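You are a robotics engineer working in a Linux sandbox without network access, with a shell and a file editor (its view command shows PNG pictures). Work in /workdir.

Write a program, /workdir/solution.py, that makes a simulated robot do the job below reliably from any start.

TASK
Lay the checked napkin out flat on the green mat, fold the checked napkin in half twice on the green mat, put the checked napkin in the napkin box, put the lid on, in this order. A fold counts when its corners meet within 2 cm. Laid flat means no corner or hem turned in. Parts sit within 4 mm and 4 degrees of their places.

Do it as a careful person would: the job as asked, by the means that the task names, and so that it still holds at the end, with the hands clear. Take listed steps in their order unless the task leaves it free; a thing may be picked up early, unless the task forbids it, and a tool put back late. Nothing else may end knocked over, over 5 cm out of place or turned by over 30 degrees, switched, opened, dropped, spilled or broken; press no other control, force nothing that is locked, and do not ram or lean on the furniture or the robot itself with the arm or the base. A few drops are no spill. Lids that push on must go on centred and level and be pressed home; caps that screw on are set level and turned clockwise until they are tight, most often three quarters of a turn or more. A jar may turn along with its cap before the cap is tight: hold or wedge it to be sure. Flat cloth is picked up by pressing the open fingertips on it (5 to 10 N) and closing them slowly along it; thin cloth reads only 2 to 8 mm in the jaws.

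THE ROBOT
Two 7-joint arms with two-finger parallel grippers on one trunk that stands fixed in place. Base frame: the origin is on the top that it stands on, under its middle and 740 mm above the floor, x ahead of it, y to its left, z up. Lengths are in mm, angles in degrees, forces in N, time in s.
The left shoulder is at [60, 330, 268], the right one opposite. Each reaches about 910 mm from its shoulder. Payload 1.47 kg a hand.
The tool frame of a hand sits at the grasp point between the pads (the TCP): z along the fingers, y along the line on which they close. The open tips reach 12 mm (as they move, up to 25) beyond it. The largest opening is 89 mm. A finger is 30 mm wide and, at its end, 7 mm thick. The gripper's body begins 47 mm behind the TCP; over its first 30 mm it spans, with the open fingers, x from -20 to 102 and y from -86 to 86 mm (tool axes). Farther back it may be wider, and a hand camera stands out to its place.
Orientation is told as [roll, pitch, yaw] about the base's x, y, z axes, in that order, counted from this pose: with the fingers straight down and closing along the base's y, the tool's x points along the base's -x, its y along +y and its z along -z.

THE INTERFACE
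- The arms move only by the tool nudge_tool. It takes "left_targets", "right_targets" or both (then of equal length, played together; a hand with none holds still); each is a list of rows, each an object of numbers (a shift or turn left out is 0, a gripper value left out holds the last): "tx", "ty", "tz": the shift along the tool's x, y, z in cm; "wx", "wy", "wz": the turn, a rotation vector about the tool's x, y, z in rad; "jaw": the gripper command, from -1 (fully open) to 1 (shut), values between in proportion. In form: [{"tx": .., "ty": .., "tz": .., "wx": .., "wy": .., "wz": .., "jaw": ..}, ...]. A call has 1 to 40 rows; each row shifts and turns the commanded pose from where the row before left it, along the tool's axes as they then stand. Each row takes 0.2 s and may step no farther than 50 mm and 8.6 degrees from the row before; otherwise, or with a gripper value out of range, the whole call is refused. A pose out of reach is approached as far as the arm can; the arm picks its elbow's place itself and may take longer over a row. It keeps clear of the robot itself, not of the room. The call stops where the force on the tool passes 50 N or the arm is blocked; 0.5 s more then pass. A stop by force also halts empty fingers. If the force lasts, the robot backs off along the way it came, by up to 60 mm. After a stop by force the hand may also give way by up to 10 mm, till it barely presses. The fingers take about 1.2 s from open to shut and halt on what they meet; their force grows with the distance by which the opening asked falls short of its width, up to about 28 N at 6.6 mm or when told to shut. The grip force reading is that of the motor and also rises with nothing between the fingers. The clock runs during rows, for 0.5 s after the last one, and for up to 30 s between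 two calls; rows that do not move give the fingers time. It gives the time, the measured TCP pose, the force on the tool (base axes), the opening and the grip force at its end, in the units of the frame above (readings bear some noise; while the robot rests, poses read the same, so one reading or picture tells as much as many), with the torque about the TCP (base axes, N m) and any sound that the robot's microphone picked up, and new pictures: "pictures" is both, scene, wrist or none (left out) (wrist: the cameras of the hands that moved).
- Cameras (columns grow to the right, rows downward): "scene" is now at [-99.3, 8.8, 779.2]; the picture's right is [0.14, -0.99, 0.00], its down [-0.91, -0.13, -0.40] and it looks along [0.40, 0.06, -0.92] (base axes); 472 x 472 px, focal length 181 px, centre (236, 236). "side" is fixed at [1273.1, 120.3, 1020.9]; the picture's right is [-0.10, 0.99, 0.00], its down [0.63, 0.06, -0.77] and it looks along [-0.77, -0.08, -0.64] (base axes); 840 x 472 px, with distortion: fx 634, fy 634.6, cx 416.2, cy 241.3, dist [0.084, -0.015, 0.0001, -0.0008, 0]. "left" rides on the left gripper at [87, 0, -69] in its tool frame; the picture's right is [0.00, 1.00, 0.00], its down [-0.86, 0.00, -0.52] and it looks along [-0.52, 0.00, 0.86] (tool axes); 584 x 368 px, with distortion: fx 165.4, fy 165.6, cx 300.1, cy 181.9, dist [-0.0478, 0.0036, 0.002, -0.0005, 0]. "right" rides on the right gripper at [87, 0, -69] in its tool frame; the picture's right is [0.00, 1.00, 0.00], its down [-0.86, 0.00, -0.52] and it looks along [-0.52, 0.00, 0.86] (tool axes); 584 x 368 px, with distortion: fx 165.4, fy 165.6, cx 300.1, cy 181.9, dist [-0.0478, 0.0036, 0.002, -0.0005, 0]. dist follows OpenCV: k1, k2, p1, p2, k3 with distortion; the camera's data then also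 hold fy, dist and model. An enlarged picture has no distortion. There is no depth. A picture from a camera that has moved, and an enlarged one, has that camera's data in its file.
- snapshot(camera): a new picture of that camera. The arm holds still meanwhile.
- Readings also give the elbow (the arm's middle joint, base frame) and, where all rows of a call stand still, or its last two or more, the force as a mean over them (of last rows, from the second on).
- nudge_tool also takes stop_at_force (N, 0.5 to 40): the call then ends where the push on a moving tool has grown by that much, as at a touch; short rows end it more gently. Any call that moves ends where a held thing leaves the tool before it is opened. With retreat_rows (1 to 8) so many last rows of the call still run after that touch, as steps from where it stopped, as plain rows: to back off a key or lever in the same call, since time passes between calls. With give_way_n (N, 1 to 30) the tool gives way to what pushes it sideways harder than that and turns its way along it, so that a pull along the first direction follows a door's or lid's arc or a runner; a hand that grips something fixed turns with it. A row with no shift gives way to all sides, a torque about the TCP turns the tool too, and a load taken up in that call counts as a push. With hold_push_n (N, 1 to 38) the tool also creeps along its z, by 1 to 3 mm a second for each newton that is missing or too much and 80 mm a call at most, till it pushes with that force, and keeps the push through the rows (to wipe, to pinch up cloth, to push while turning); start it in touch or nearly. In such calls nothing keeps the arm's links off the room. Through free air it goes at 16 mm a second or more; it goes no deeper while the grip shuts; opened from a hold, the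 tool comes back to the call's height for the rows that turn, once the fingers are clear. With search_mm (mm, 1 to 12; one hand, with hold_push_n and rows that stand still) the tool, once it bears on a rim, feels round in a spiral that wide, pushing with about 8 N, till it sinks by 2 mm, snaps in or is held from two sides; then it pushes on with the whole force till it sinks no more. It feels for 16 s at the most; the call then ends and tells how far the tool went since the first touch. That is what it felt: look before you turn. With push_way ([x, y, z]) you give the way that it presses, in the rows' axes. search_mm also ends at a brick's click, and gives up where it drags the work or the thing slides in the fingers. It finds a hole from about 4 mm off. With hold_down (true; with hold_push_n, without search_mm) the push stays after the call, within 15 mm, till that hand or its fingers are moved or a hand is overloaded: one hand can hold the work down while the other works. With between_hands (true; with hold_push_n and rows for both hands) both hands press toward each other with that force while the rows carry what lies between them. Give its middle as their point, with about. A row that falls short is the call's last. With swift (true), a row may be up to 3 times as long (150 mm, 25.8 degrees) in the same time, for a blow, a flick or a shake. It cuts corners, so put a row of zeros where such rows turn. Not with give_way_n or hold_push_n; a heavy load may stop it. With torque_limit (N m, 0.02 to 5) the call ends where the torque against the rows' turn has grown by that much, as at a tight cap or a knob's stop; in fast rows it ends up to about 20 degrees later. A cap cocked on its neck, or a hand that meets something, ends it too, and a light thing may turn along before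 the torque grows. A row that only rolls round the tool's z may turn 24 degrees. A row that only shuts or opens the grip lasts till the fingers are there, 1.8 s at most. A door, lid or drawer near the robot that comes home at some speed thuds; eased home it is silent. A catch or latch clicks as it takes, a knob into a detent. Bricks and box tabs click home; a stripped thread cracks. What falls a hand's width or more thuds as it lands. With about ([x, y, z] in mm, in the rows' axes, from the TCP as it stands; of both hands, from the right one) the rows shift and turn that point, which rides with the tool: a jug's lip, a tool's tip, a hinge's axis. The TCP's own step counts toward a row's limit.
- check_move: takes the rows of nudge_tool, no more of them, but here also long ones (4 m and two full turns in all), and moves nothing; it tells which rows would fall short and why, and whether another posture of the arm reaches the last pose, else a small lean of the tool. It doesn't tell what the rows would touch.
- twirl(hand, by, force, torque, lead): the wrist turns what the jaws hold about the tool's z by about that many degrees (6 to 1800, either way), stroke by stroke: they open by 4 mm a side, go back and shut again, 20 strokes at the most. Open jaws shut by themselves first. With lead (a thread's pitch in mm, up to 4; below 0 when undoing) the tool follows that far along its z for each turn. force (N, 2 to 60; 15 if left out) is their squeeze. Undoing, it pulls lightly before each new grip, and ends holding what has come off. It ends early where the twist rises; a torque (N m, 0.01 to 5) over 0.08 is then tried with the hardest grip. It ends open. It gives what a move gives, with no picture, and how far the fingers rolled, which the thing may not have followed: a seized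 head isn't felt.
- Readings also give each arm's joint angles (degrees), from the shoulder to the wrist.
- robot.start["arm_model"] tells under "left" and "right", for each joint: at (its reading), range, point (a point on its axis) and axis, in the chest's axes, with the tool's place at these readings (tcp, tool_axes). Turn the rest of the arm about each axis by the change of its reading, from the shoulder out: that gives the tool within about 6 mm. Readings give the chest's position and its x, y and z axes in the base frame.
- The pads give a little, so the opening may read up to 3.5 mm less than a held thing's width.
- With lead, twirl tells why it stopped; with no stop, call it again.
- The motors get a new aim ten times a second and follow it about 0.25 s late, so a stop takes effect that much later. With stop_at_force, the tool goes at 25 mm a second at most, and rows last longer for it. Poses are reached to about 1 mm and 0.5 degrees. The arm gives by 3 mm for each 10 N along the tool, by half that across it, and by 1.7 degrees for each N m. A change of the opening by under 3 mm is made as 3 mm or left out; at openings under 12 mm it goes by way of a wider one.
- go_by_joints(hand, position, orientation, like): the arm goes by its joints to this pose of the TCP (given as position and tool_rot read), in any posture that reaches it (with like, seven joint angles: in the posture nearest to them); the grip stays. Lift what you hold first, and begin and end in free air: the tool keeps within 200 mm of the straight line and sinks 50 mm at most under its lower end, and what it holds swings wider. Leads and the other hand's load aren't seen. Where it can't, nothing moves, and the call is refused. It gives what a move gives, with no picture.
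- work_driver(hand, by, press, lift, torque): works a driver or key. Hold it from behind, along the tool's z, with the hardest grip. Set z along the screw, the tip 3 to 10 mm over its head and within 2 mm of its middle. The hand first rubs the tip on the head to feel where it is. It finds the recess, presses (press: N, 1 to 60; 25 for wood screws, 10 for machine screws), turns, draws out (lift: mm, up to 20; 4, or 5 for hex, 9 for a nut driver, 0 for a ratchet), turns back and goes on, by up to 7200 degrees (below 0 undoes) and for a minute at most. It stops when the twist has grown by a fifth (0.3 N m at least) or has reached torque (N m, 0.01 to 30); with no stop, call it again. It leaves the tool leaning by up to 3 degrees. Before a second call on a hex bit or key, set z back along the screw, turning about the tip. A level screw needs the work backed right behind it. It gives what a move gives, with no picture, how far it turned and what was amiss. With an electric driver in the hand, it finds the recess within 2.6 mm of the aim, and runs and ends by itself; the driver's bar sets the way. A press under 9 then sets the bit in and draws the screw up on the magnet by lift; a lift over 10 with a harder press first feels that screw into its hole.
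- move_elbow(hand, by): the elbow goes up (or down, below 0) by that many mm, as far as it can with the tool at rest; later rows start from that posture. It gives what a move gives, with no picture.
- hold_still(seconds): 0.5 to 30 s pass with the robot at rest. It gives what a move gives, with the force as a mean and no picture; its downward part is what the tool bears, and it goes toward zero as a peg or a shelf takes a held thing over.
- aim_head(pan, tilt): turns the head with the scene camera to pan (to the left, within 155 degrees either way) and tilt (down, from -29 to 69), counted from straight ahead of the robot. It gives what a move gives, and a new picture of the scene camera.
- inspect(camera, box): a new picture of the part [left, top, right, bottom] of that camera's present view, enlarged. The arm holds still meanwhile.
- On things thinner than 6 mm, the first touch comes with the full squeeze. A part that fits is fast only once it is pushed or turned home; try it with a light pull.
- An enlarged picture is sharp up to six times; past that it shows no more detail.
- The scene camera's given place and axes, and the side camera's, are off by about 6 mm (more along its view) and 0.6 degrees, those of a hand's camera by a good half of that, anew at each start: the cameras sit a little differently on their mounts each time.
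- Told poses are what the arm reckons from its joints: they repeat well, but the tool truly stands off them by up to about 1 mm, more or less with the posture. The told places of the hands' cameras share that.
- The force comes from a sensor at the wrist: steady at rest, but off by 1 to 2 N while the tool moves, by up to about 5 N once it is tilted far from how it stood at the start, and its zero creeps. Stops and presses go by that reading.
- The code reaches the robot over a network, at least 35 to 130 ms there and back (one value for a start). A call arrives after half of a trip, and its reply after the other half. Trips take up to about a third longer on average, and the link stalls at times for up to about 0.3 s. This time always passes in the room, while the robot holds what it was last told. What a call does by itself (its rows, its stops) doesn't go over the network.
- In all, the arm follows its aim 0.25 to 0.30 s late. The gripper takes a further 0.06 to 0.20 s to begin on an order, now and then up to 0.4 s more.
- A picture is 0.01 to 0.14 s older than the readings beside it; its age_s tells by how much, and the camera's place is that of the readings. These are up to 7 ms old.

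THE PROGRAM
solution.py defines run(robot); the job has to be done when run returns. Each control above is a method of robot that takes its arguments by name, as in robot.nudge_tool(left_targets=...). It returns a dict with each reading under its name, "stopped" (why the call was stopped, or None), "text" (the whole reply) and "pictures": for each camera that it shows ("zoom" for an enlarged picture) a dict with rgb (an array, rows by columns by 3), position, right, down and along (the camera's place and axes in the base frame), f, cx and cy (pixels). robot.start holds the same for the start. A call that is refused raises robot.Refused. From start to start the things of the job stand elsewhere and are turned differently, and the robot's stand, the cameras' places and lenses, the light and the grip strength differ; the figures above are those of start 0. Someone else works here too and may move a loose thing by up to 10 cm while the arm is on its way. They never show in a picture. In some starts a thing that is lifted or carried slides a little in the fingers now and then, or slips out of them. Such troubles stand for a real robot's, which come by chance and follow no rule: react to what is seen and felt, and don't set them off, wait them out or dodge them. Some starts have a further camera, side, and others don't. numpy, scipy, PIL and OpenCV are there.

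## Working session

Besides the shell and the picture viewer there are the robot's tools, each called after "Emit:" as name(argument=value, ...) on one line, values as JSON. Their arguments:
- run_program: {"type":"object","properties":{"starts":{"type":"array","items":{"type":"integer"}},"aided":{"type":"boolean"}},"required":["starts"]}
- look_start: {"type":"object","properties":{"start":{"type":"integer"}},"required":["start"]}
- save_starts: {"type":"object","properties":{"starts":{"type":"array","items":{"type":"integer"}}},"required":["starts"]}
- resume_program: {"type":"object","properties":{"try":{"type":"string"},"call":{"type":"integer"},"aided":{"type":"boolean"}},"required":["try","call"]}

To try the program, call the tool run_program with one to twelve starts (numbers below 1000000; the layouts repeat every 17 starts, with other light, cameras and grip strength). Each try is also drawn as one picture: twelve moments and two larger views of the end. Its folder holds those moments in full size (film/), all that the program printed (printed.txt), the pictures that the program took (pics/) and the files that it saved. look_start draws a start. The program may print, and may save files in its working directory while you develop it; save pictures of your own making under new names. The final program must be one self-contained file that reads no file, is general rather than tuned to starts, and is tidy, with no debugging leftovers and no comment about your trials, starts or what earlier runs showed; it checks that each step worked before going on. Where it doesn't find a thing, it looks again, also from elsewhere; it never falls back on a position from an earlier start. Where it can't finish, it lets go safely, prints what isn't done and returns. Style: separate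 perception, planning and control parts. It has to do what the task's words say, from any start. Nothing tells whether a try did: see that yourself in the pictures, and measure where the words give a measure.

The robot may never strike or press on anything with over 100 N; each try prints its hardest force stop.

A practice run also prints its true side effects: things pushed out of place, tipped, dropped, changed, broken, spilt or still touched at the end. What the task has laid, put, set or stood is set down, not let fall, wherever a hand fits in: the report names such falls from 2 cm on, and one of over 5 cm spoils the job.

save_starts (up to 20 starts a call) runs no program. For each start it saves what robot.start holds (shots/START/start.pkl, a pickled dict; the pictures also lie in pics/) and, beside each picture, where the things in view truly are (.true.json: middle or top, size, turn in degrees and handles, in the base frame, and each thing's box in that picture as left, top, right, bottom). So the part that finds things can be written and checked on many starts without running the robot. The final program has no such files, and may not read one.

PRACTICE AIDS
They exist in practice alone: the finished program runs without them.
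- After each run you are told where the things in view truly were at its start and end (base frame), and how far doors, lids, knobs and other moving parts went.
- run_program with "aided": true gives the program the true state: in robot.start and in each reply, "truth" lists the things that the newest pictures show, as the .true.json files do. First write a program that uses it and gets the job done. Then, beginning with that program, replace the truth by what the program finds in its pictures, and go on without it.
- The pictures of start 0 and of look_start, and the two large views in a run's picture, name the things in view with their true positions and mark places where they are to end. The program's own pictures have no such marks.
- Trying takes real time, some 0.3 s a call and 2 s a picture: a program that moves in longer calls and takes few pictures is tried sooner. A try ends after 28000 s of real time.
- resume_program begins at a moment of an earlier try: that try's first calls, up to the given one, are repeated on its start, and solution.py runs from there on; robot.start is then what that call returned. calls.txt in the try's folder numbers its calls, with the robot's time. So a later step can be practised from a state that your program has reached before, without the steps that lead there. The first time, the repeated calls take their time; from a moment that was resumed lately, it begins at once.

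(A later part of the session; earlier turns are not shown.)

```bash
cd /workdir; cat src/c_plan.py
```

```text
# ======================================================================================
# Planning
# ======================================================================================
# A pose is [x, y, z, yaw, lean about x, lean about y] of a TCP. Its yaw is not wrapped, so
# that it also tells how far the wrist is wound. A stance is a dict of poses by hand.

TIP = 24.5             # how far nearly shut fingertips reach beyond the TCP
FREE_HEIGHT = 110.     # a TCP this high clears everything on the table
INSET = 17.            # from a side hem to the middle of a finger
DEEP, SHALLOW = 39., 15.    # from the held hem to the middle of a pinch
BITE = 32.             # from the crease of the folded napkin to the inner fingers that take it
SCOOP_LEAN = 3.2
IRONED = 58.           # from a hem to the fingers that pin the cloth while the others stroke it
STROKE = 72.           # the opening at the end of that stroke
GATHER = 72.           # how much of the folded napkin the fingers sweep together to raise both layers
NARROW_GAP = 121.      # the least distance between the hands when their cameras point outward
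BOX_AHEAD = 28.        # from the crease of the folded napkin to the box that it is drawn into
NEARLY_FLAT = 0.75     # the share of the napkin's area from which its four edges are taken to be in sight
REST = {'left': np.array([300., 480., 260., -180., 0., 0.]),
        'right': np.array([300., -480., 260., -180., 0., 0.])}


def pose_at(xy, z, yaw, lean=(0., 0.)):
    return np.array([xy[0], xy[1], z, yaw, lean[0], lean[1]], float)


def finger_reach(opening):
    """How far the fingertips reach beyond the TCP; they swing on links."""
    return np.sqrt(53.4 ** 2 - (opening / 2 - 9) ** 2) - 27.9


def shifted(pose, xy=(0., 0.), z=0.):
    return pose + np.array([xy[0], xy[1], z, 0, 0, 0])


def raised(pose, z=FREE_HEIGHT):
    return shifted(pose, z=max(z - pose[2], 0))


def lifted(stance, z):
    return {hand: shifted(pose, z=z) for hand, pose in stance.items()}


def wrist_way(lean):
    """The way from the fingertips to the wrist."""
    cos, sin = way(length(lean))
    return np.array([*-sin * left_of(unit(lean)), cos])


def tool_axes(pose):
    turn = Rotation.from_rotvec([*pose[4:], 0], degrees=True) * Rotation.from_euler('z', pose[3], degrees=True)
    return turn.as_matrix() @ np.diag([-1., 1., -1.])


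def easy_yaw(hand, xy):
    """The yaw at which the wrist is in the middle of its range."""
    return heading(np.asarray(xy[:2]) - SHOULDER[hand]) - 180


def yaws_closing_along(hand, xy, direction):
    yaw = easy_yaw(hand, xy)
    yaw += wrap(heading(direction) - 90 - yaw, 180)
    return [yaw, yaw - 180, yaw + 180]


def wrist_of(pose):
    return pose[:3] + 282 * wrist_way(pose[4:])


def arm_slack(hand, pose):
    """How far a pose is from the arm's limits of reach and wrist turn; below zero beyond them."""
    wrist = wrist_of(pose)
    reach = 720 - length(wrist - [*SHOULDER[hand], 268])
    from_base = length(pose[:2] - SHOULDER[hand]) - np.interp(pose[2], (100, 280), (200, 170))
    twist = 152 - abs(pose[3] - easy_yaw(hand, wrist))
    from_trunk = pose[0] + 140 * max(wrist_way(pose[4:])[0], 0) - np.interp(pose[2], (100, 250), (140, 85))
    return min(reach, from_base, twist, from_trunk)


def forearm_points(hand, pose):
    shoulder, wrist = np.array([*SHOULDER[hand], 268]), wrist_of(pose)
    span, along = min(length(wrist - shoulder), 728), unit(wrist - shoulder)
    ahead = (298 ** 2 + span ** 2 - 431 ** 2) / (2 * span)
    elbow = shoulder + ahead * along + np.sqrt(max(298 ** 2 - ahead ** 2, 0)) * unit(UP - along[2] * along)
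    return np.vstack([np.linspace(elbow, wrist, 10), np.linspace(wrist, pose[:3], 6)[1:-1]])


def hand_footprint(pose):
    return pose[:2] + turned(np.array([[45., 90.], [-125., 90.], [-125., -90.], [45., -90.]]), pose[3])


def pair_slack(stance):
    """How much room the two arms and hands leave each other."""
    left, right = (forearm_points(hand, stance[hand]) for hand in HANDS)
    arms = np.linalg.norm(left[:, None] - right, axis=-1).min() - 105
    if length(stance['left'][:2] - stance['right'][:2]) > 400:
        return arms
    return min(arms, gap_between(*(hand_footprint(stance[hand]) for hand in HANDS)) - 10)


def slack(stances):
    """The least room along a list of stances."""
    least = np.inf
    for stance in stances:
        least = min([least] + [arm_slack(hand, pose) for hand, pose in stance.items()])
        if len(stance) == 2 and least >= 0:
            least = min(least, pair_slack(stance))
        if least < 0:
            break
    return least


def parted(stance):
    """A stance with the hands drawn away from each other."""
    apart = 70 * unit((stance['left'] - stance['right'])[:2])
    return {hand: hover_pose(hand, pose[:2] + sign * apart, pose[2], pose[3])
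            for (hand, pose), sign in zip(stance.items(), (1, -1))}


def swing(start, end):
    """Stances that take each hand from one pose to another on an arc round its arm's base."""
    def polar(hand, pose):
        offset = pose[:2] - SHOULDER[hand]
        return np.array([length(offset), heading(offset), *pose[2:]])

    def between(share):
        mixed = {hand: (1 - share) * polar(hand, start[hand]) + share * polar(hand, end[hand]) for hand in HANDS}
        return {hand: np.array([*SHOULDER[hand] + p[0] * way(p[1]), *p[2:]]) for hand, p in mixed.items()}

    rates = [100 * (between(a)[hand] - between(b)[hand]) for hand in HANDS for a, b in ((0, 0.01), (0.99, 1))]
    count = int(max(max(length(rate[:3]) / 48, length(rate[3:]) / 8.3) for rate in rates)) + 1
    return [between((k + 1) / count) for k in range(count)]


def plan_travel(now, goal):
    """Stances that take both hands through free air to a goal without meeting."""
    def path(stops):
        return [start] + [stance for a, b in zip([start] + stops, stops + [end]) for stance in swing(a, b)]

    def room(stances):
        return min(map(pair_slack, stances))

    start, end = ({hand: raised(stance[hand]) for hand in HANDS} for stance in (now, goal))
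    detours = ([[]] + [[{**start, hand: end[hand]}] for hand in HANDS]
               + [[{**end, hand: REST[hand]}] for hand in HANDS] + [[REST]])
    routes = [before + detour + after for detour in detours
              for before in ([], [parted(start)]) for after in ([], [parted(end)])]
    enough = min(5, pair_slack(start) - 1, pair_slack(end) - 1)
    best = next((p for p in map(path, routes) if room(p) >= enough), None) or max(map(path, routes), key=room)
    return best[:-1] + [end, goal][:1 + any(goal[hand][2] < FREE_HEIGHT for hand in HANDS)]


def work_centre(mat):
    """The place on the mat where both hands work best."""
    return np.clip([390., 0.], mat.centre - [45, 105], mat.centre + [45, 105])


def survey_pose(centre, z=370):
    return pose_at(centre - [70, 0], z, -180, (0, -12))


def hover_pose(hand, xy, z, yaw=None):
    """A pose over a place, drawn toward or away from the arm's base as far as its reach needs."""
    offset = np.maximum(xy, [150, -np.inf]) - SHOULDER[hand]
    radius = np.clip(length(offset), 215, np.sqrt(712 ** 2 - (z + 14) ** 2))
    return pose_at(SHOULDER[hand] + radius * unit(offset), z, easy_yaw(hand, xy) if yaw is None else yaw)


# ----- box and lid --------------------------------------------------------------------

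def base_footprints():
    circle = np.array([way(a) for a in range(0, 360, 30)])
    return [55 * circle] + [shoulder + 75 * circle for shoulder in SHOULDER.values()]


def plan_route(block, goal, obstacles, mat):
    """Places that lead a block to its goal past the obstacles, the goal last; None if there is no way."""
    obstacles = obstacles + base_footprints()
    allowed = [min(8, gap_between(block.corners(), o) - 2, gap_between(goal.corners(), o) - 2) for o in obstacles]
    middle = (block.centre + goal.centre) / 2
    detours = [[]] + [[replace(block, centre=middle + [dx, dy], yaw=yaw)]
                      for dx, dy in sorted(itertools.product(range(-180, 181, 60), repeat=2), key=length)
                      for yaw in (goal.yaw, block.yaw) if mat.low[0] < middle[0] + dx < mat.high[0] - 60]
    for detour in detours:
        stops = [block, *detour, goal]
        places = [replace(block, centre=a.centre + share * (b.centre - a.centre), yaw=a.yaw + share * (b.yaw - a.yaw))
                  for a, b in zip(stops, stops[1:]) for share in np.linspace(0, 1, 9)[1:]]
        if all(gap_between(place.corners(), o) >= least for place in places for o, least in zip(obstacles, allowed)):
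            return places
    return None


def riding_pose(pose, block, place):
    """Where a hand that holds a block goes when the block goes to another place."""
    turn = place.yaw - block.yaw
    return pose_at(place.centre + turned(pose[:2] - block.centre, turn), pose[2], pose[3] + turn)


def carried(block, grip, pose):
    """Where a block is once the hand that took it at `grip` has gone to `pose`."""
    turn = pose[3] - grip[3]
    return replace(block, centre=pose[:2] + turned(block.centre - grip[:2], turn), yaw=block.yaw + turn)


def grips_on(name, block, hand):
    """The poses in which a hand can take the box by a wall or the lid by its bow."""
    for k in range(4):
        outward = way(block.yaw + 90 * k)
        xy = block.centre + (name == 'box') * outward * (BOX.side / 2 - 1.5)
        for yaw in yaws_closing_along(hand, xy, outward):
            yield pose_at(xy, 40 if name == 'box' else LID.top + 25, yaw)


def plan_carry(name, block, route, hand, cloth=None):
    """The poses of a hand that carries a block along a route, the grip first; None if it cannot."""
    def worth(poses):
        room = min(slack([{hand: pose} for pose in poses + [raised(poses[0]), raised(poses[-1])]]), 60)
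        if cloth is not None and room > 0 and name == 'box':
            room *= np.clip(np.linalg.norm(cloth.outline - poses[0][:2], axis=1).min() / 60, 0.01, 1)
        return room

    best = max(([grip] + [riding_pose(grip, block, place) for place in route]
                for grip in grips_on(name, block, hand)), key=worth)
    return best if worth(best) > 0 else None


def parking_places(name, block, mat, obstacles):
    """Free places beside the work for the box or the lid, the best first."""
    side = 1 if name == 'box' else -1
    far = max(side * work_centre(mat)[1] + 385, side * block.centre[1])
    places = [replace(block, centre=np.array([x, side * y]), yaw=block.yaw - wrap(block.yaw, 90))
              for x in np.arange(mat.high[0] - 90, mat.low[0] + 100, -20) for y in np.arange(far, far - 130, -20)]
    places = [place for place in places if all(gap_between(place.corners(), thing) > 10 for thing in obstacles)
              and min(gap_between(place.corners(), base) for base in base_footprints()) > 70]
    return sorted(places, key=lambda place: length(place.centre - block.centre) - 5 * side * place.centre[1])


def intruders(seen, known, mat):
    """Those of the blocks in sight that have come nearer to the work than they were."""
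    def distance(block):
        return abs(block.centre[1] - work_centre(mat)[1])

    return {name: block for name, block in seen.items() if distance(block) < min(distance(known[name]), 385) - 35}


def plan_capping(lid, box, hand):
    """The grip on the lid and the place on the box that a hand can bring it to; None if it cannot."""
    def room(option):
        grip, seat = option
        end = riding_pose(grip, lid, seat)
        stances = [{hand: pose} for pose in (grip, raised(grip), end, raised(end, 150))]
        return min(slack(stances), 60) - 0.1 * abs(seat.yaw - lid.yaw)

    yaw = lid.yaw + wrap(box.yaw - lid.yaw, 90)
    seats = [replace(lid, centre=box.centre, yaw=yaw + turn) for turn in (0, 90, -90)]
    best = max(itertools.product(grips_on('lid', lid, hand), seats), key=room)
    return best if room(best) > 5 else None


def plan_lid_route(lid, seat, box, obstacles, mat):
    """Places that lead the lid to its seat, each with its height: low until it comes to the box."""
    places = [lid] + (plan_route(lid, seat, obstacles, mat) or [seat])
    near = [gap_between(place.corners(), box.corners()) < 15 for place in places]
    return [(place, BOX.top + 7 if any(near[:k + 2]) else 8) for k, place in enumerate(places)]


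def relay_places(lid, box, mat):
    """Places on the mat, clear of the box, where both hands reach the lid; the best first."""
    places = [replace(lid, centre=np.array([x, y], float), yaw=lid.yaw - wrap(lid.yaw, 90))
              for x in range(230, 480, 30) for y in range(-260, 0, 20)]
    places = [place for place in places if gap_between(place.corners(), box.corners()) > 30]
    return sorted(places, key=lambda place: length(place.centre - [max(330, mat.low[0] + 110), -60]))


# ----- holds on the napkin ------------------------------------------------------------

@dataclass
class Hold:
    """Places on the napkin, one for each hand that is to take it, and the way from them into the cloth.

    Its kind is 'hem' for the very edge, 'loose' for two places farther in, 'tip' for one hand on a
    tip of the outline and 'heap' for one hand on the top of a heap.
    """
    kind: str
    places: list
    inward: np.ndarray
    depth: float = DEEP                 # how far they lie from the edge
    width: float = NAPKIN               # the most cloth that there can be along that edge
    closing: list = None                # the lines on which the fingers shut, if not the inward one
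    flip: bool = False                  # whether the napkin is to be laid with its other face up


def edge_hold(a, b, toward, depth):
    along = unit(b - a)
    inward = normal_toward(along, toward - a)
    places = [a + INSET * along + depth * inward, b - INSET * along + depth * inward]
    return Hold('hem', places, inward, depth, length(b - a))


def edge_holds(cloth, depth):
    """The holds on the four edges of a napkin that lies square, in the order of `outer_square`."""
    corners = cloth_corners(cloth)
    return [edge_hold(a, b, corners.mean(0), depth) for a, b in zip(corners, np.roll(corners, -1, 0))]


def onto_cloth(cloth, place, line):
    """The nearest place where a pinch along a line has both fingers on the cloth."""
    for _, dx, dy in sorted((np.hypot(dx, dy), dx, dy) for dx in range(-48, 49, 4) for dy in range(-48, 49, 4)):
        if cloth.covers([place + [dx, dy] + step * line for step in (-16, 0, 16)]).all():
            return place + [dx, dy]
    return place


def loose_hold(cloth, places, inward, depth=DEEP, width=NAPKIN):
    """A hold near the places whose pinches run with the checks, since the cloth hardly buckles aslant."""
    closing = [cloth.along_checks(place, inward) for place in places]
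    places = [onto_cloth(cloth, place, line) for place, line in zip(places, closing)]
    if len(places) == 1:
        return Hold('tip', places, inward, depth, width, closing)
    return Hold('loose', places, normal_toward(places[1] - places[0], inward), depth, width, closing)
< truncated lines 323-377 >
...ther to share a hem."""
    pairs = itertools.combinations([corner for corner in cloth.corners if corner.clear], 2)
    return [loose_hold(cloth, [corner.place + 30 * corner.inward for corner in (a, b)],
                       normal_toward(b.place - a.place, a.inward + b.inward), depth=21)
            for a, b in sorted(pairs, key=lambda pair: -pair[0].quality - pair[1].quality)
            if 120 < length(a.place - b.place) < NAPKIN + 10]


def far_ends(cloth):
    points = cloth.outline[::2]
    apart = np.linalg.norm(points[:, None] - points, axis=-1)
    return points[list(np.unravel_index(apart.argmax(), apart.shape))]


def diagonal_holds(cloth):
    """Holds on both ends of a napkin that is drawn out along its diagonal; they lay it as a triangle."""
    a, b = far_ends(cloth)
    along = unit(b - a)
    return [loose_hold(cloth, [a + 40 * along, b - 40 * along], side * normal_toward(along, cloth.centre - a),
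                       width=min(length(b - a) + 44, 414)) for side in (1, -1) if length(b - a) > 1.1 * NAPKIN]


def triangle_holds(cloth, depth):
    """Holds on one end of a triangle and on its apex, far enough in to catch the top layer alone."""
    ends = far_ends(cloth)
    heights = np.abs((cloth.outline - ends[0]) @ left_of(unit(ends[1] - ends[0])))
    if length(ends[1] - ends[0]) < 1.1 * NAPKIN or heights.max() < 135 or not 0.36 < cloth.share < 0.7:
        return []
    apex = cloth.outline[heights.argmax()]
    if cloth.share * NAPKIN ** 2 > 0.78 * heights.max() * length(ends[1] - ends[0]):
        return []
    inside = apex + depth * (unit(ends[0] - apex) + unit(ends[1] - apex))
    edges = [edge_hold(apex, end, cloth.centre, DEEP) for end in sorted(ends, key=lambda e: -length(e - apex))]
    return [loose_hold(cloth, [inside, edge.places[1]], edge.inward) for edge in edges]


def tip_holds(cloth, clear, last):
    """Holds for one hand on the clear corners, or on the other tips of the outline; those that trailed first."""
    def promise(corner):
        trailed = last is not None and (corner.place - cloth.centre) @ last.course < 0
        return corner.quality + length(corner.place - cloth.centre) / 150 + 0.5 * trailed

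    tips = sorted((corner for corner in cloth.corners if corner.clear == clear), key=promise, reverse=True)
    ways = [tip.inward if clear else unit(tip.inward + unit(cloth.centre - tip.place)) for tip in tips]
    return [loose_hold(cloth, [tip.place + (29 if clear else 36) * inward], inward) for tip, inward in zip(tips, ways)]


def is_free(places, blocks):
    """Whether fingers that come down on the places keep clear of the box's walls and of the lid."""
    def outside(block):
        return np.abs(turned(places - block.centre, -block.yaw)).max(-1) - block.side / 2

    return (np.abs(outside(blocks['box'])) > 38) & (outside(blocks['lid']) > 38)


def heap_hold(cloth, blocks):
    depth = cv2.distanceTransform(cloth.mask.astype(np.uint8), cv2.DIST_L2, 5) * is_free(cloth.top.xy, blocks)
    place = cloth.top.xy[np.unravel_index(depth.argmax(), depth.shape)]
    return Hold('heap', [place], cloth.along_checks(place, way(90)))


def unfolding_holds(cloth, blocks, history):
    """The holds worth trying on a napkin that is not yet flat, the best first, given the lays so far."""
    last = history[-1] if history else None
    kinds = [lay.hold.kind for lay in history]
    tries = len(list(itertools.takewhile('loose'.__eq__, reversed(kinds))))
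    holds = square_holds(cloth, last) if cloth.share > NEARLY_FLAT else []
    if kinds[-1:] in (['tip'], ['heap']):
        holds += pair_holds(cloth) + diagonal_holds(cloth) + hem_holds(cloth, last)
    elif tries < 5:
        holds += triangle_holds(cloth, 38 + 12 * min(tries, 3)) + hem_holds(cloth, last)
    heap, tips = [heap_hold(cloth, blocks)], tip_holds(cloth, False, last)
    holds += tip_holds(cloth, True, last) + (tips + heap if history else heap + tips)
    return [hold for hold in holds if is_free(np.array(hold.places), blocks).all()]


def halving_hold(cloth, a, b, inward):
    """The hold on both ends of a line along which the napkin is to be folded."""
    along, inset = unit(b - a), min(INSET, (length(b - a) - NARROW_GAP) / 2)
    places = [cloth.between_stripes(place, left_of(along)) for place in (a + inset * along, b - inset * along)]
    return Hold('middle', places, normal_toward(places[1] - places[0], inward), 0, length(b - a))


def halving_holds(cloth):
    """The holds on the two lines that halve the napkin, each for either half to come out on top."""
    corners = cloth_corners(cloth)
    middles = (corners + np.roll(corners, -1, 0)) / 2
    return [halving_hold(cloth, middles[k - 1], middles[k - 3], corners.mean(0) - middles[k]) for k in range(4)]


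# ----- moves with the napkin ----------------------------------------------------------

@dataclass
class Grasp:
    """Which hand takes which place of a hold, and at what yaw."""
    hold: Hold
    yaws: dict

    @property
    def middle(self):
        return np.mean(self.hold.places, 0)

    @property
    def gap(self):
        return length(self.hold.places[0] - self.hold.places[-1])

    @property
    def start(self):
        return self.stance(self.middle, 0)

    def stance(self, middle, height, turn=0., gap=None):
        """The stance with the fingertips at a height and the hold's middle over a place."""
        offsets = turned(np.array(self.hold.places) - self.middle, turn) * (gap / self.gap if gap else 1)
        return {hand: pose_at(middle + offset, height + TIP, yaw + turn)
                for (hand, yaw), offset in zip(self.yaws.items(), offsets)}

    def moved(self, shift):
        return Grasp(replace(self.hold, places=[place + shift for place in self.hold.places]), self.yaws)

    def pinning(self, opening, lean=0.):
        """The stance in which the inner fingers stand on the places; leaning, the outer ones are a little lower."""
        height = finger_reach(opening) - TIP - opening / 2 * np.radians(lean)
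        stance = self.stance(self.middle - self.hold.inward * opening / 2, height)
        return {hand: pose_at(pose, pose[2], pose[3], left_of(-lean * self.hold.inward)) for hand, pose in stance.items()}

    def lift(self, middle, height, turn):
        """Stances that lift the napkin and bring it, turned, over another place."""
        return [self.stance(self.middle + share * (middle - self.middle), 70 + share ** .6 * (height - 70), share * turn)
                for share in np.linspace(0, 1, 7)]


def grasps_for(hold):
    """Every way to put hands on a hold."""
    closing = hold.closing or [hold.inward] * len(hold.places)
    for hands in itertools.permutations(HANDS, len(hold.places)):
        for yaws in itertools.product(*map(yaws_closing_along, hands, hold.places, closing)):
            grasp = Grasp(hold, dict(zip(hands, yaws)))
            if slack([grasp.start, lifted(grasp.start, FREE_HEIGHT)]) >= 0:
                yield grasp


@dataclass
class Lay:
    """How the hands lay the napkin down: turned by `turn`, along `course`, counted from `origin`.

    Each stop of the profile has a run and a height. The profiles sink slowly while the hem meets the
    mat, so that it is brushed backward and cannot be folded under.
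    """
    grasp: Grasp
    turn: float
    course: np.ndarray
    origin: np.ndarray
    profile: list

    @property
    def hold(self):
        return self.grasp.hold

    def stances(self, gap=None):
        return [self.grasp.stance(self.origin + run * self.course, height, self.turn, gap)
                for run, height in self.profile]

    def lift(self):
        run, height = self.profile[0]
        return self.grasp.lift(self.origin + run * self.course, height, self.turn)


def feasible(options, stances_of):
    """Of lays with their costs, those that the arms have room for: the cheapest for each grasp and course."""
    given = set()
    for _, lay in sorted(options, key=lambda option: option[0]):
        key = (id(lay.grasp), *lay.course)
        if key not in given and slack(stances_of(lay)) > 3 and slack(lay.lift()) >= 0:
            given.add(key)
            yield lay


def plan_hang(hold, mat):
    """Lifts a hold high with one hand and trails the cloth out across the mat."""
    profile = [(-450, 425), (-435, 385), (-350, 330), (-200, 190), (-50, 45), (0, 12)]
    options = []
    for grasp, side, dx in itertools.product(grasps_for(hold), (1, -1), (0, 40, -40)):
        course = way(90 * side)
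        origin = np.clip(work_centre(mat) + [dx, 0] + 200 * course, mat.low + 50, mat.high - 50)
        turn = wrap(heading(-course) - heading(hold.inward))
        options.append((abs(dx) + 0.1 * abs(turn) + 30 * (side < 0), Lay(grasp, turn, course, origin, profile)))
    return feasible(options, Lay.stances)


def plan_spread(hold, mat):
    """Lifts a hold with both hands and lays the napkin out by trailing it; the origin is where they let go."""
    diagonal = hold.width > NAPKIN
    drop = (260 if diagonal else NAPKIN) - hold.depth
    ending = [(-50, 30), (-18, 5), (-10, 3)] if hold.kind == 'hem' else [(-35, 42), (8, hold.depth - 4), (-10, 7)]
    middles = [np.clip(work_centre(mat) + shift, mat.centre - [55, 115], mat.centre + [55, 115])
               for shift in ((0, 0), (-50, 0), (50, 30), (-50, -60), (0, 60), (50, 90))]
    options = []
    for grasp, course, spare in itertools.product(grasps_for(hold), (180, 0, 90, -90), (90, 65, 40, 10)):
        turn = wrap(course + (0 if hold.flip else 180) - heading(hold.inward))
        travel = drop + spare + 10
        profile = [(-travel, drop + 17), (6 - travel, drop - 4), (spare + 40 - travel, drop - 38)] + ending
        for rank, middle in enumerate(middles):
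            lay = Lay(grasp, turn, way(course), middle + (NAPKIN / 2 - hold.depth) * way(course), profile)
            cost = 0.2 * abs(turn) + (150 if diagonal else 25) * abs(way(course)[1]) + 3 * rank - 0.7 * spare
            options.append((cost, lay))
    return feasible(options, lambda lay: lay.stances(hold.width - 2 * INSET))


def plan_unfolding(holds, mat):
    for hold in holds:
        yield from itertools.islice((plan_spread if len(hold.places) == 2 else plan_hang)(hold, mat), 2)


def plan_ironing(cloth, last):
    """Grasps on two opposite hems that reach all four corners; the hem that was let go last comes first."""
    holds = edge_holds(cloth, IRONED)
    pairs = []
    for k in sorted(range(4), key=lambda k: -reuse(holds[k], last)):
        grasps = [max(grasps_for(hold), key=lambda grasp: slack([grasp.start, grasp.pinning(STROKE)]), default=None)
                  for hold in (holds[k], holds[k - 2])]
        pairs.append([grasp for grasp in grasps if grasp and slack([grasp.pinning(STROKE)]) > 3])
    return max(pairs, key=len)


def facing(xy):
    """The heading across which two hands stand side by side over a place with their wrists wound alike."""
    return (easy_yaw('left', xy + [0, 60]) + easy_yaw('right', xy - [0, 60])) / 2 + 180


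def plan_fold(holds, mat, blocks, place, courses, hang, ending):
    """Lifts the napkin by a halving line and trails both halves down; the origin is where the crease comes to lie.

    `hang` is how far the halves reach below the fingers.
    """
    options = []
    for rank, hold in enumerate(holds):
        outline = np.array([[1, 1], [1, -1], [-1, -1], [-1, 1]]) * [NAPKIN / 4, hold.width / 2]
        grasps, shifts = list(grasps_for(hold)), itertools.product((0, -25, 25, -50), (0, -35, 35, -70))
        for shift, course, brush in itertools.product(shifts, courses, (125, 90, 55)):
            extent = turned(outline, course).max(0) + 20
            middle = np.clip(place, mat.low + extent, mat.high - extent) + shift
            course += facing(middle)
            trail = middle + turned(outline - (outline[:, :1] < 0) * [brush + 20, 0], course)
            if (mat.margin(middle + turned(outline, course)) > 15
                    and min(gap_between(trail, block.corners()) for block in blocks.values()) > 15):
                turn = wrap(course + 180 - heading(hold.inward))
                profile = [(-165 - brush, hang + 31), (-160 - brush, hang + 7), (-160, hang - 29), *ending]
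                cost = 10 * rank + 0.3 * length(shift) + 0.1 * abs(turn) - brush
                options += [(cost, Lay(grasp, turn, way(course), middle + NAPKIN / 4 * way(course), profile))
                            for grasp in grasps]
    return feasible(options, Lay.stances)


def first_folds(cloth, mat, blocks):
    """The lays that leave the folded napkin pointing away from the robot."""
    return plan_fold(halving_holds(cloth), mat, blocks, (390., -20.), (90, -90), 147, [(-70, 38), (-22, 8), (-14, 4)])


def second_folds(cloth, toward_crease, mat, blocks):
    """The lays across the first fold, which leave room for the box; their holds begin at its crease."""
    holds = sorted(halving_holds(cloth), key=lambda hold: hold.width)[:2]
    holds = [replace(hold, places=sorted(hold.places, key=lambda place: -place @ toward_crease)) for hold in holds]
    lays = plan_fold(holds, mat, blocks, (410., -100.), (180,), 160 - GATHER / 2, [(-81, 30), (-40, 9)])
    return (lay for lay in lays if length(lay.origin) > BOX_AHEAD + BOX.side + 65)


def crease_hold(cloth, toward_crease):
    """The hold for one hand on the middle of a crease."""
    hold = min(edge_holds(cloth, BITE), key=lambda edge: edge.inward @ toward_crease)
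    return replace(hold, places=[np.mean(hold.places, 0)])


def packing_places(hold, box):
    """The box straight ahead of the crease, in each of its turns."""
    centre = hold.places[0] - (hold.depth + BOX_AHEAD + BOX.side / 2) * hold.inward
    yaw = box.yaw + wrap(heading(hold.inward) - box.yaw, 90)
    return [replace(box, centre=centre, yaw=yaw + turn) for turn in (0, 90, -90)]


def packing_path(grasp, box):
    """Stances that draw the napkin over the nearest wall into the box, so low that its layers cannot slide.

    Each stop has a run from that wall, a height and a lean that keeps the wrist off the robot's trunk.
    """
    profile = [(-50, 65, 0), (-30, 78, 0), (10, 78, 0), (60, 66, 2), (100, 50, 8), (135, 30, 14),
               (180, 15, 18), (168, 15, 18)]
    turn = wrap(box.yaw - heading(grasp.hold.inward), 90)
    inward = turned(grasp.hold.inward, turn)
    stances = []
    for run, height, lean in profile:
        tcp = at_height(box.centre + (BOX_INSIDE / 2 - run) * inward, height) + TIP * wrist_way(left_of(lean * inward))
        stances.append({hand: pose_at(tcp, tcp[2], yaw + turn, left_of(lean * inward)) for hand, yaw in grasp.yaws.items()})
    return stances


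def packing_grasps(hold, box):
    """The grasps on the crease, that with the most room on its way into the box first."""
    def room(grasp):
        return sum(min(slack([stance]), 40) for stance in packing_path(grasp, box))

    return sorted(grasps_for(hold), key=room, reverse=True)
```

```bash
cd /workdir; sed -n 320,380p src/c_plan.py; grep -n "^def \|^class " src/b_see.py
```

```text
    if len(places) == 1:
        return Hold('tip', places, inward, depth, width, closing)
    return Hold('loose', places, normal_toward(places[1] - places[0], inward), depth, width, closing)


def reuse(hold, last):
    """From 1 for a hold on the edge that was let go last to -1 for one on the edge that trailed."""
    return 0 if last is None or len(last.hold.places) == 1 else float(-last.course @ hold.inward)


def square_holds(cloth, last):
    """Holds on the hems of a nearly flat napkin. A turned-in edge is left to hang, since a pinch would fix it.

    What stroking has not opened lies under the napkin, so the napkin is then turned over.
    """
    short = shortfalls(cloth, outer_square(cloth))
    wear = 6 if last is not None and last.hold.kind == 'hem' else 25
    flaws = [(short[k] + short[k - 3] + 2 * max(NAPKIN - 4 - hold.width, 0) + wear * reuse(hold, last), hold)
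             for k, hold in enumerate(edge_holds(cloth, SHALLOW))]
    return [replace(hold, width=NAPKIN, flip=is_spread(cloth)) for _, hold in sorted(flaws, key=lambda item: item[0])]


def hem_end(cloth, corner, sign):
    """Where the hem that leaves a corner, ahead or back along the outline, is lost from sight."""
    points = cloth.along_outline(corner.index, 0, sign * (NAPKIN + 40))
    end, lag = 25, 14
    while end < len(points) - 1:
        run = unit(points[end] - points[0])
        if (unit(points[end] - points[end - lag]) @ run < np.cos(np.radians(38))
                or length(points[end] - points[0]) > NAPKIN + 8):
            break
        end += 1
    run = unit(points[end - lag] - points[0])
    for k in range(50, end - 35, 20):
        if cloth.follows_checks(points[k] + 22 * sign * left_of(run), points[k + 10] - points[k - 10]) < 0.1:
            return points[k]
    return points[np.argmax((points[:end] - points[0]) @ run)]


def hem_holds(cloth, last):
    """Holds along a hem that runs out from a clear corner, the most promising first."""
    found = []
    for corner, sign in itertools.product([c for c in cloth.corners if c.clear], (1, -1)):
        end = hem_end(cloth, corner, sign)
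        other = min(cloth.corners, key=lambda c: length(c.place - end))
        end, quality = (other.place, other.quality) if length(other.place - end) < 20 else (end, 0)
        reach = length(end - corner.place)
        whole = other.clear and quality > 0 and reach > NAPKIN - 22
        if reach > 0.62 * NAPKIN and cloth.share > 0.33:
            hold = replace(edge_hold(corner.place, end, cloth.centre, SHALLOW), width=NAPKIN)
            if not whole or cloth.share < 0.62:
                hold = loose_hold(cloth, [p + (DEEP - SHALLOW) * hold.inward for p in hold.places], hold.inward)
            found.append((2 * reach / NAPKIN + corner.quality + quality + whole - reuse(hold, last), hold))
    return [hold for _, hold in sorted(found, key=lambda item: -item[0])]


def pair_holds(cloth):
    """Holds on two clear corners that are near enough to each other to share a hem."""
    pairs = itertools.combinations([corner for corner in cloth.corners if corner.clear], 2)
    return [loose_hold(cloth, [corner.place + 30 * corner.inward for corner in (a, b)],
                       normal_toward(b.place - a.place, a.inward + b.inward), depth=21)
14:class View:
42:class TopView:
65:def greenness(rgb):
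69:def blueness(rgb):
73:def warmth(rgb):
77:def is_blue(rgb):
81:def is_green(rgb):
85:def tidy(mask, operation, size):
90:def largest_contour(mask):
101:class Mat:
114:def find_mat(view):
125:def find_blocks(view):
150:def has_ribbon(top, centre, yaw):
162:def block_edges(view, block, reach):
190:def blue_step(view, pixel, normal, reach):
206:def edge_misfit(view, block, finds):
213:def fit_block(pictures, block, mount, calibrate=False, reaches=(30, 12, 5, 3)):
240:def find_clutter(view, mat, block):
266:class Corner:
285:class Cloth:
345:def cloth_mask(top, mat):
365:def cloth_from(top, mask):
375:def find_cloth(view, mat, window=None):
380:def find_packed_cloth(view, box):
388:def even_outline(points):
397:def weave_of(top, mask):
406:def find_corners(cloth):
426:def outer_square(cloth):
443:def cloth_corners(cloth):
449:def side_lengths(corners):
453:def straying(cloth, corners):
459:def shortfalls(cloth, corners):
464:def unevenness(cloth):
473:def is_spread(cloth):
480:def is_folded(cloth, times):
488:def lies_in_box(cloth, box):
```

```bash
cd /workdir; sed -n '/^class Cloth/,$p' src/b_see.py
```

```text
class Cloth:
    """The napkin from above; its outline runs anticlockwise."""
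    top: TopView
    mask: np.ndarray
    outline: np.ndarray
    weave: np.ndarray
    corners: list = field(default_factory=list)

    @property
    def share(self):
        """How much of the flat napkin's area it covers."""
        return float(self.mask.sum() * self.top.step ** 2) / NAPKIN ** 2

    @property
    def centre(self):
        return self.top.xy[self.mask].mean(0)

    def along_outline(self, index, start, stop):
        """The outline from `start` to `stop` mm after the point `index`; before it where negative."""
        steps = np.arange(start, stop + np.sign(stop - start), np.sign(stop - start) * OUTLINE_STEP)
        return self.outline[(index + np.round(steps / OUTLINE_STEP).astype(int)) % len(self.outline)]

    def covers(self, places):
        return self.top.read(self.mask, np.asarray(places))

    def run_to_edge(self, starts, direction):
        """How far lines from the starts mostly run before they leave the cloth."""
        steps = np.arange(0, 130, 0.5)
        on_cloth = self.covers(starts[:, None] + steps[:, None] * direction) & (steps < steps[-1])
        return float(np.median(steps[on_cloth.argmin(1)]))

    def corner_near(self, place, inward_a, inward_b, leeway=20):
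        """Where the two edges meet that leave a corner near a place roughly along the given ways."""
        for depth, nearest in ((leeway + 10, leeway), (25, 10), (25, 8)):
            offsets = np.arange(nearest, nearest + 27, 3)[:, None]
            for along, across in ((inward_a, inward_b), (inward_b, inward_a)):
                place = place + (depth - self.run_to_edge(place + depth * along + offsets * across, -along)) * along
        return place

    def weave_at(self, place, radius=30):
        near = self.weave[np.linalg.norm(self.top.xy - place, axis=-1) < radius]
        return near.sum() / (np.abs(near).sum() + 1e-6)

    def follows_checks(self, place, along):
        """From 1 where the checks round a place run with a direction to -1 where they run aslant."""
        return float((self.weave_at(place) * np.exp(-4j * np.radians(heading(along)))).real)

    def along_checks(self, place, along):
        """The run of the checks round a place that is nearest to a direction."""
        return turned(along, wrap(np.angle(self.weave_at(place), deg=True) / 4 - heading(along), 90))

    def between_stripes(self, place, across):
        """The nearest place in a direction where one stripe of the checks ends and the next begins."""
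        steps, offsets = np.arange(-38, 39), np.arange(-9, 10)
        patch = self.top.read(self.top.rgb, place + steps[:, None, None] * across + offsets[:, None] * left_of(across))
        shade, window = greenness(patch).mean(1), np.hanning(len(steps))
        wave = (window * (shade - np.average(shade, weights=window))) @ np.exp(1j * np.pi * steps / STRIPE)
        return place + wrap((np.angle(wave) / np.pi + 0.5) * STRIPE, STRIPE) * across


def cloth_mask(top, mat):
    """Where the napkin is: told from the mat by its colour, and from the wood by its pale checks."""
    rgb = cv2.GaussianBlur(top.rgb, (0, 0), 0.8)
    depth = np.minimum((top.xy - mat.low).min(-1), (mat.high - top.xy).min(-1))
    green = is_green(rgb) & (depth > 0)
    if not green.any():
        return np.zeros_like(green)
    limit = 0.3 * np.median(greenness(rgb)[green])
    not_mat = (greenness(rgb) < limit) & (warmth(rgb) > -0.02) & (rgb.sum(-1) > 60)
    mask = not_mat & (depth > 6)
    wood = (depth < -12) & (warmth(rgb) > 0.1)
    if wood.any():
        pale = not_mat & (depth <= 6) & (warmth(rgb) < 0.55 * np.median(warmth(rgb)[wood]))
        pale = tidy(pale, cv2.MORPH_OPEN, 9)
        mask |= tidy(mask | pale, cv2.MORPH_CLOSE, 35) & not_mat & (depth <= 6)
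    for shoulder in SHOULDER.values():
        mask &= np.linalg.norm(top.xy - shoulder, axis=-1) > 95
    return tidy(tidy(mask, cv2.MORPH_OPEN, 5), cv2.MORPH_CLOSE, 5)


def cloth_from(top, mask):
    contour = largest_contour(mask)
    if contour is None or cv2.contourArea(contour) < 2500:
        return None
    mask = cv2.drawContours(np.zeros(top.seen.shape, np.uint8), [contour], -1, 1, -1) > 0
    cloth = Cloth(top, mask, even_outline(top.places(contour)), weave_of(top, mask))
    cloth.corners = find_corners(cloth)
    return cloth


def find_cloth(view, mat, window=None):
    top = TopView(view, *(window or (mat.low - 30, mat.high + 30)), z=1.)
    return cloth_from(top, cloth_mask(top, mat))


def find_packed_cloth(view, box):
    """The napkin as far as it lies within the rim of the box, seen from above."""
    top = TopView(view, box.centre - 170, box.centre + 170, z=7.)
    rgb = cv2.GaussianBlur(top.rgb, (0, 0), 0.8)
    floor = top.seen & top.inside(replace(box, side=BOX_INSIDE + 16).corners())
    return cloth_from(top, tidy(floor & (warmth(rgb) > -0.02) & ~is_green(rgb), cv2.MORPH_OPEN, 5))


def even_outline(points):
    if np.sum(points[:, 0] * np.roll(points[:, 1], -1) - points[:, 1] * np.roll(points[:, 0], -1)) < 0:
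        points = points[::-1]
    points = sum(np.roll(points, k, 0) for k in range(-2, 3)) / 5
    run = np.concatenate([[0], np.cumsum(np.linalg.norm(np.diff(points, axis=0), axis=1))])
    steps = np.arange(0, run[-1], OUTLINE_STEP)
    return np.stack([np.interp(steps, run, points[:, k]) for k in range(2)], 1)


def weave_of(top, mask):
    """The run of the checks at each place: a complex number with four times their heading."""
    shade = cv2.GaussianBlur(np.log(top.rgb[..., 1:].sum(-1) + 20), (0, 0), 1.5)
    slope = cv2.Sobel(shade, cv2.CV_32F, 0, 1) + 1j * cv2.Sobel(shade, cv2.CV_32F, 1, 0)
    inner = tidy(mask, cv2.MORPH_ERODE, 11)
    strength = np.minimum(np.abs(slope), np.percentile(np.abs(slope)[mask], 85)) ** 2
    return inner * strength * np.exp(4j * np.angle(slope))


def find_corners(cloth):
    outline, span = cloth.outline, int(26 / OUTLINE_STEP)
    back, ahead = np.roll(outline, span, 0) - outline, np.roll(outline, -span, 0) - outline
    angles = np.degrees(np.arctan2(back[:, 1], back[:, 0]) - np.arctan2(ahead[:, 1], ahead[:, 0])) % 360
    sharpest = np.min([np.roll(angles, k) for k in range(-span, span + 1)], 0)
    corners = []
    for index in np.flatnonzero((angles == sharpest) & (angles < 145)):
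        (a, way_a, rough_a), (b, way_b, rough_b) = (
            fit_line(cloth.along_outline(index, sign * 6, sign * 42)) for sign in (-1, 1))
        angle = (heading(way_a) - heading(way_b)) % 360
        place = crossing(a, way_a, b, way_b)
        blunt = length(place - outline[index])
        checks = cloth.follows_checks(outline[index] + 32 * unit(way_a + way_b),
                                      turned(unit(way_a + way_b), 45))
        quality = (np.exp(-((angle - 90) / 24) ** 2 - (max(rough_a, rough_b) / 2.5) ** 2 - (blunt / 10) ** 2)
                   * np.clip(0.4 + checks, 0, 1))
        corners.append(Corner(place if blunt < 5 else outline[index], index, way_a, way_b, angle, quality))
    return corners


def outer_square(cloth):
    """The corners, anticlockwise, of the four straight lines that the outline mostly runs along."""
    rough = cv2.boxPoints(cv2.minAreaRect(cloth.outline.astype(np.float32))).astype(float)
    if left_of(rough[1] - rough[0]) @ (rough[2] - rough[1]) < 0:
        rough = rough[::-1]
    sides = list(zip(rough, np.roll(rough, -1, 0)))
    nearest = np.argmin([distance_to_segment(cloth.outline, a, b) for a, b in sides], 0)
    lines = []
    for k, (a, b) in enumerate(sides):
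        points = cloth.outline[nearest == k]
        if len(points) < 10:
            return rough
        line = cv2.fitLine(points.astype(np.float32), cv2.DIST_HUBER, 0, 0.01, 0.01)[:, 0].astype(float)
        lines.append((line[2:], line[:2]))
    return np.array([crossing(*lines[k - 1], *lines[k]) for k in range(4)])


def cloth_corners(cloth):
    """The corners of a napkin that lies square, in the order of `outer_square`."""
    rough = outer_square(cloth)
    return np.array([cloth.corner_near(p, unit(rough[k - 1] - p), unit(rough[k - 3] - p)) for k, p in enumerate(rough)])


def side_lengths(corners):
    return np.linalg.norm(np.roll(corners, -1, 0) - corners, axis=1)


def straying(cloth, corners):
    """How far the outline strays from a quadrangle."""
    to_sides = [distance_to_segment(cloth.outline, a, b) for a, b in zip(corners, np.roll(corners, -1, 0))]
    return float(np.min(to_sides, 0).max())


def shortfalls(cloth, corners):
    """How far short the outline falls of each corner of a quadrangle."""
    return np.linalg.norm(cloth.outline[:, None] - corners, axis=-1).min(0)


def unevenness(cloth):
    """By how much the outline misses that of the flat napkin; zero or less with no corner or hem turned in."""
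    corners = outer_square(cloth)
    skew = abs(length(corners[0] - corners[2]) - length(corners[1] - corners[3]))
    DEV.note('flat?', side_lengths(corners), 'stray', straying(cloth, corners), 'short', shortfalls(cloth, corners), 'skew', skew, 'share', round(cloth.share, 2).__repr__())
    return max(NAPKIN - 3 - side_lengths(corners).min(), straying(cloth, corners) - 8,
               shortfalls(cloth, corners).max() - 8.5, (skew - 28) / 3)


def is_spread(cloth):
    """Whether the outline shows no more than waves and narrow flaps, which stroking can open."""
    corners = outer_square(cloth)
    return (side_lengths(corners).min() > NAPKIN - 35 and straying(cloth, corners) < 23
            and shortfalls(cloth, corners).max() < 31)


def is_folded(cloth, times):
    """Whether the outline is that of the napkin folded in half once or twice, with its edges meeting."""
    corners = outer_square(cloth)
    DEV.note('FOLD', times, side_lengths(corners), straying(cloth, corners), shortfalls(cloth, corners))
    excess = np.sort(side_lengths(corners)) - NAPKIN / np.array([2, 2, times, times])
    return -16 < excess.min() and excess.max() < 24 and excess.mean() < 14 and straying(cloth, corners) < 15


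def lies_in_box(cloth, box):
    """Whether no part of the napkin climbs far up a wall of the box."""
    DEV.note('PACK', np.abs(turned(cloth.outline - box.centre, -box.yaw)).max())
    return np.abs(turned(cloth.outline - box.centre, -box.yaw)).max() < BOX_INSIDE / 2 + 5
```

```bash
cd /workdir; cat dev/hook.py; ls runs | tail -30; nproc
```

```text
# ---- development hook (not in the final program) ----
import time as _time, pickle as _pickle, glob as _glob, traceback as _tb, os as _os
np.set_printoptions(precision=1, suppress=True, linewidth=220)
class _Dev:
    def __init__(s): s.f=open('log.txt','a',buffering=1); s.n=0; s.k=0; s.t0=_time.time(); s.truth={}; s.clock=0; s.base=0
    def note(s,*a): print('  NOTE',*[round(float(x),1) if isinstance(x,(float,np.floating)) else x for x in a],file=s.f)
    def show(s,cloth,marks=None,text=''):
        t=cloth.top; im=np.ascontiguousarray(np.clip(t.rgb,0,255).astype(np.uint8)[::-1,::-1,::-1]); H,W=im.shape[:2]
        px=lambda p:(int(round(W-1-(p[1]-t.low[1])/t.step)),int(round(H-1-(p[0]-t.low[0])/t.step)))
        if marks is None: s.k+=1; s.cloth=cloth
        for c in cloth.corners:
            if c.quality>0.15: cv2.putText(im,'%d'%(c.quality*100),px(c.place-c.inward*24+[-6,14]),0,0.6,(0,0,255) if c.quality>0.4 else (255,0,0),2)
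        for p in (marks if marks is not None else []): cv2.drawMarker(im,px(p),(0,0,0),cv2.MARKER_CROSS,16,2)
        for p in s.truth.get('checked napkin',{}).get('own_corners',[]): cv2.circle(im,px(p),3,(255,255,0),1)
        cv2.putText(im,f'call {s.n+s.base} '+text,(4,H-8),0,0.6,(255,255,255),2)
        cv2.imwrite(f'top_{s.k:02d}.png',im)
        if text: s.note('plan',text)
    def plan(s,lay):
        s.show(s.cloth,lay.hold.places,f"{lay.hold.kind}{' FLIP' if lay.hold.flip else ''} w{lay.hold.width:.0f} {''.join(h[0] for h in lay.grasp.yaws)} t{lay.turn:.0f} c{heading(lay.course):.0f} {lay.profile[0][0]:.0f}")
    def save(s,view,tag): cv2.imwrite(f'peek_{s.n+s.base:04d}_{tag}.png',view.picture['rgb'][:,:,::-1])
    def stage(s,job,name,extra=None):
        if s.clock>MAXCLOCK and name=='unfold': raise GiveUp('dev time cap')
        st={k:v for k,v in job.__dict__.items() if k not in('arms','eyes')}; st['extra']=extra
        st['history']=[(l.hold.__dict__,l.grasp.yaws,l.turn,l.course,l.origin,l.profile) for l in job.history]
        st['blocks']={k:dict(v.__dict__) for k,v in job.blocks.items()}; st['homes']={k:dict(v.__dict__) for k,v in job.homes.items()}; st['mat']=dict(job.mat.__dict__)
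        _pickle.dump((s.clock,st,job.eyes.mounts,job.arms.aim),open(f'state_{s.n+s.base:04d}.pkl','wb')); s.note('STAGE',name,'call',s.n+s.base)
    def restore(s,job,folder):
        clock=job.arms.readings['clock']; best=None
        for f in sorted(_glob.glob(f'/workdir/runs/{folder}/state_*.pkl')):
            d=_pickle.load(open(f,'rb'))
            if d[0]<=clock+0.3: best=d; s.base=int(f[-8:-4])
        c,st,mounts,aim=best; job.__dict__.update(st); job.eyes.mounts=mounts
        job.blocks={k:Block(**v) for k,v in st['blocks'].items()}; job.homes={k:Block(**v) for k,v in st.get('homes',{}).items()}; job.mat=Mat(**st['mat'])
        job.history=[Lay(Grasp(Hold(**{k:v for k,v in a.items() if k in Hold.__dataclass_fields__}),y),*r) for a,y,*r in st.get('history',[])]
        s.note('restored',c,clock)
    def peek(s,arms,tag,on=True,box=(210,130,390,270)):
        if PEEK and on:
            for h in HANDS:
                d=arms.call('inspect',camera=h,box=list(box)); cv2.imwrite(f'peek_{s.n+s.base:04d}_{tag}_{h[0]}.png',d['pictures']['zoom']['rgb'][:,:,::-1])
    def shot(s,arms,h,tag,box=(200,130,400,270)):
        if PEEK: d=arms.call('inspect',camera=h,box=list(box)); cv2.imwrite(f'peek_{s.n+s.base:04d}_{tag}_{h[0]}.png',d['pictures']['zoom']['rgb'][:,:,::-1])
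    def corners(s,job,lay,tag):
        hands=list(lay.grasp.yaws)
        if PEEK and tag not in('before','end'):
            for h in (hands if tag=='pinched' else hands[-1:]):
                d=job.arms.call('inspect',camera=h,box=[110,50,490,310]); cv2.imwrite(f'peek_{s.n+s.base:04d}_{tag}_{h[0]}.png',d['pictures']['zoom']['rgb'][:,:,::-1])
        if 'checked napkin' not in s.truth: return
        C=np.array(s.truth['checked napkin']['own_corners'],float)
        o,c=(lay.grasp.middle,lay.hold.inward) if tag in('before','pinched','tent') else (lay.origin,-lay.course)
        if tag=='before':
            u=(C[:,:2]-o)@c; v=(C[:,:2]-o)@left_of(c); s.order=np.lexsort((v,u>u.mean())) if len(hands)==2 else np.arange(4)
        C=C[s.order]; s.note('REL',tag,np.round(np.c_[(C[:,:2]-o)@c,(C[:,:2]-o)@left_of(c),C[:,2]]).astype(int).tolist())
        if tag=='end':
            D=np.linalg.norm(C[:,None]-C,axis=-1); s.note('RESULT',np.round(np.sort(D[np.triu_indices(4,1)])).astype(int).tolist(),'top',s.truth['checked napkin']['top_z'])
    def lay(s,grasp): return Lay(grasp,0,-grasp.hold.inward,grasp.middle,[(0,0)])
    def rel(s,grasp,tag):
        if 'checked napkin' not in s.truth: return
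        C=np.array(s.truth['checked napkin']['own_corners'],float)[s.order]; o,c=grasp.middle,grasp.hold.inward
        s.note('REL',tag,np.round(np.c_[(C[:,:2]-o)@c,(C[:,:2]-o)@left_of(c),C[:,2]]).astype(int).tolist())
    def wrap(s,robot):
        dev=s
        class Proxy:
            start=robot.start; Refused=robot.Refused
            def __getattr__(p,name):
                def f(**k):
                    d=getattr(robot,name)(**k); dev.n+=1; dev.clock=d.get('clock',dev.clock)
                    opts={a:b for a,b in k.items() if 'targets' not in a}; rows=len(k.get('left_targets') or k.get('right_targets') or [])
                    hs=[h for h in HANDS if h+'_targets' in k and name!='check_move']
                    print(f"[{dev.n+dev.base} {_time.time()-dev.t0:.0f}s c{dev.clock}] {name[:5]} {rows or ''} {opts or ''}",*[f"{h[0]}:{np.array(d[h+'_position'])} {np.array(d[h+'_tool_rot'])} F{d[h+'_force']} M{d[h+'_moment']} o{d[h+'_opening']} g{d[h+'_gripper_force']:.0f} j{[round(x) for x in d[h+'_joint angles'][2::2]]}" for h in hs],file=dev.f)
                    for l in d['text'].split('\n'):
                        if not l.startswith(('left_','right_','clock','chest','head ')) and 'times; it has' not in l and 'joints allow' not in l and l!='taken' and 'stops so far' not in l: print('    !',l,file=dev.f)
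                    for t in d.get('truth') or []:
                        if 'centre' in t and d.get('pictures') and 'shirt' not in t['name']:
                            old=dev.truth.get(t['name']); dev.truth[t['name']]=t
                            if 'own_corners' in t:
                                if old is None or old['own_corners']!=t['own_corners']:
                                    C=np.array(t['own_corners']); D=np.linalg.norm(C[:,None]-C,axis=-1)
                                    print('  TRUE napkin',C.astype(int).tolist(),'open',t['lies_open'],'top',t['top_z'],'d',np.round(D[[0,1,2,3,0,1],[1,2,3,0,2,3]]).astype(int).tolist(),file=dev.f)
                            elif old is None or (old['centre'],old['yaw'])!=(t['centre'],t['yaw']): print('  TRUE',t['name'],t['centre'],t['yaw'],'tilt',t.get('tilt'),t.get('foot_top_z'),file=dev.f)
                    return d
                return f
        return Proxy()
DEV=_Dev(); PEEK=True; MAXCLOCK=430
_run=run
def run(robot):
    try: (experiment if 'experiment' in globals() else _run)(DEV.wrap(robot))
    except Exception: DEV.note('EXCEPTION',_tb.format_exc()); print(_tb.format_exc()[-600:])
068_start11
068_start12
068_start2
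068_start3
068_start4
068_start5
068_start6
068_start7
068_start9
069_start8
070_start8
071_start0
071_start1
071_start10
071_start14
071_start15
071_start2
071_start3
071_start4
071_start5
071_start6
071_start7
071_start9
072_start8
073_start8
074_start8
075_start8
076_start8
077_start8
078_start8
2
```

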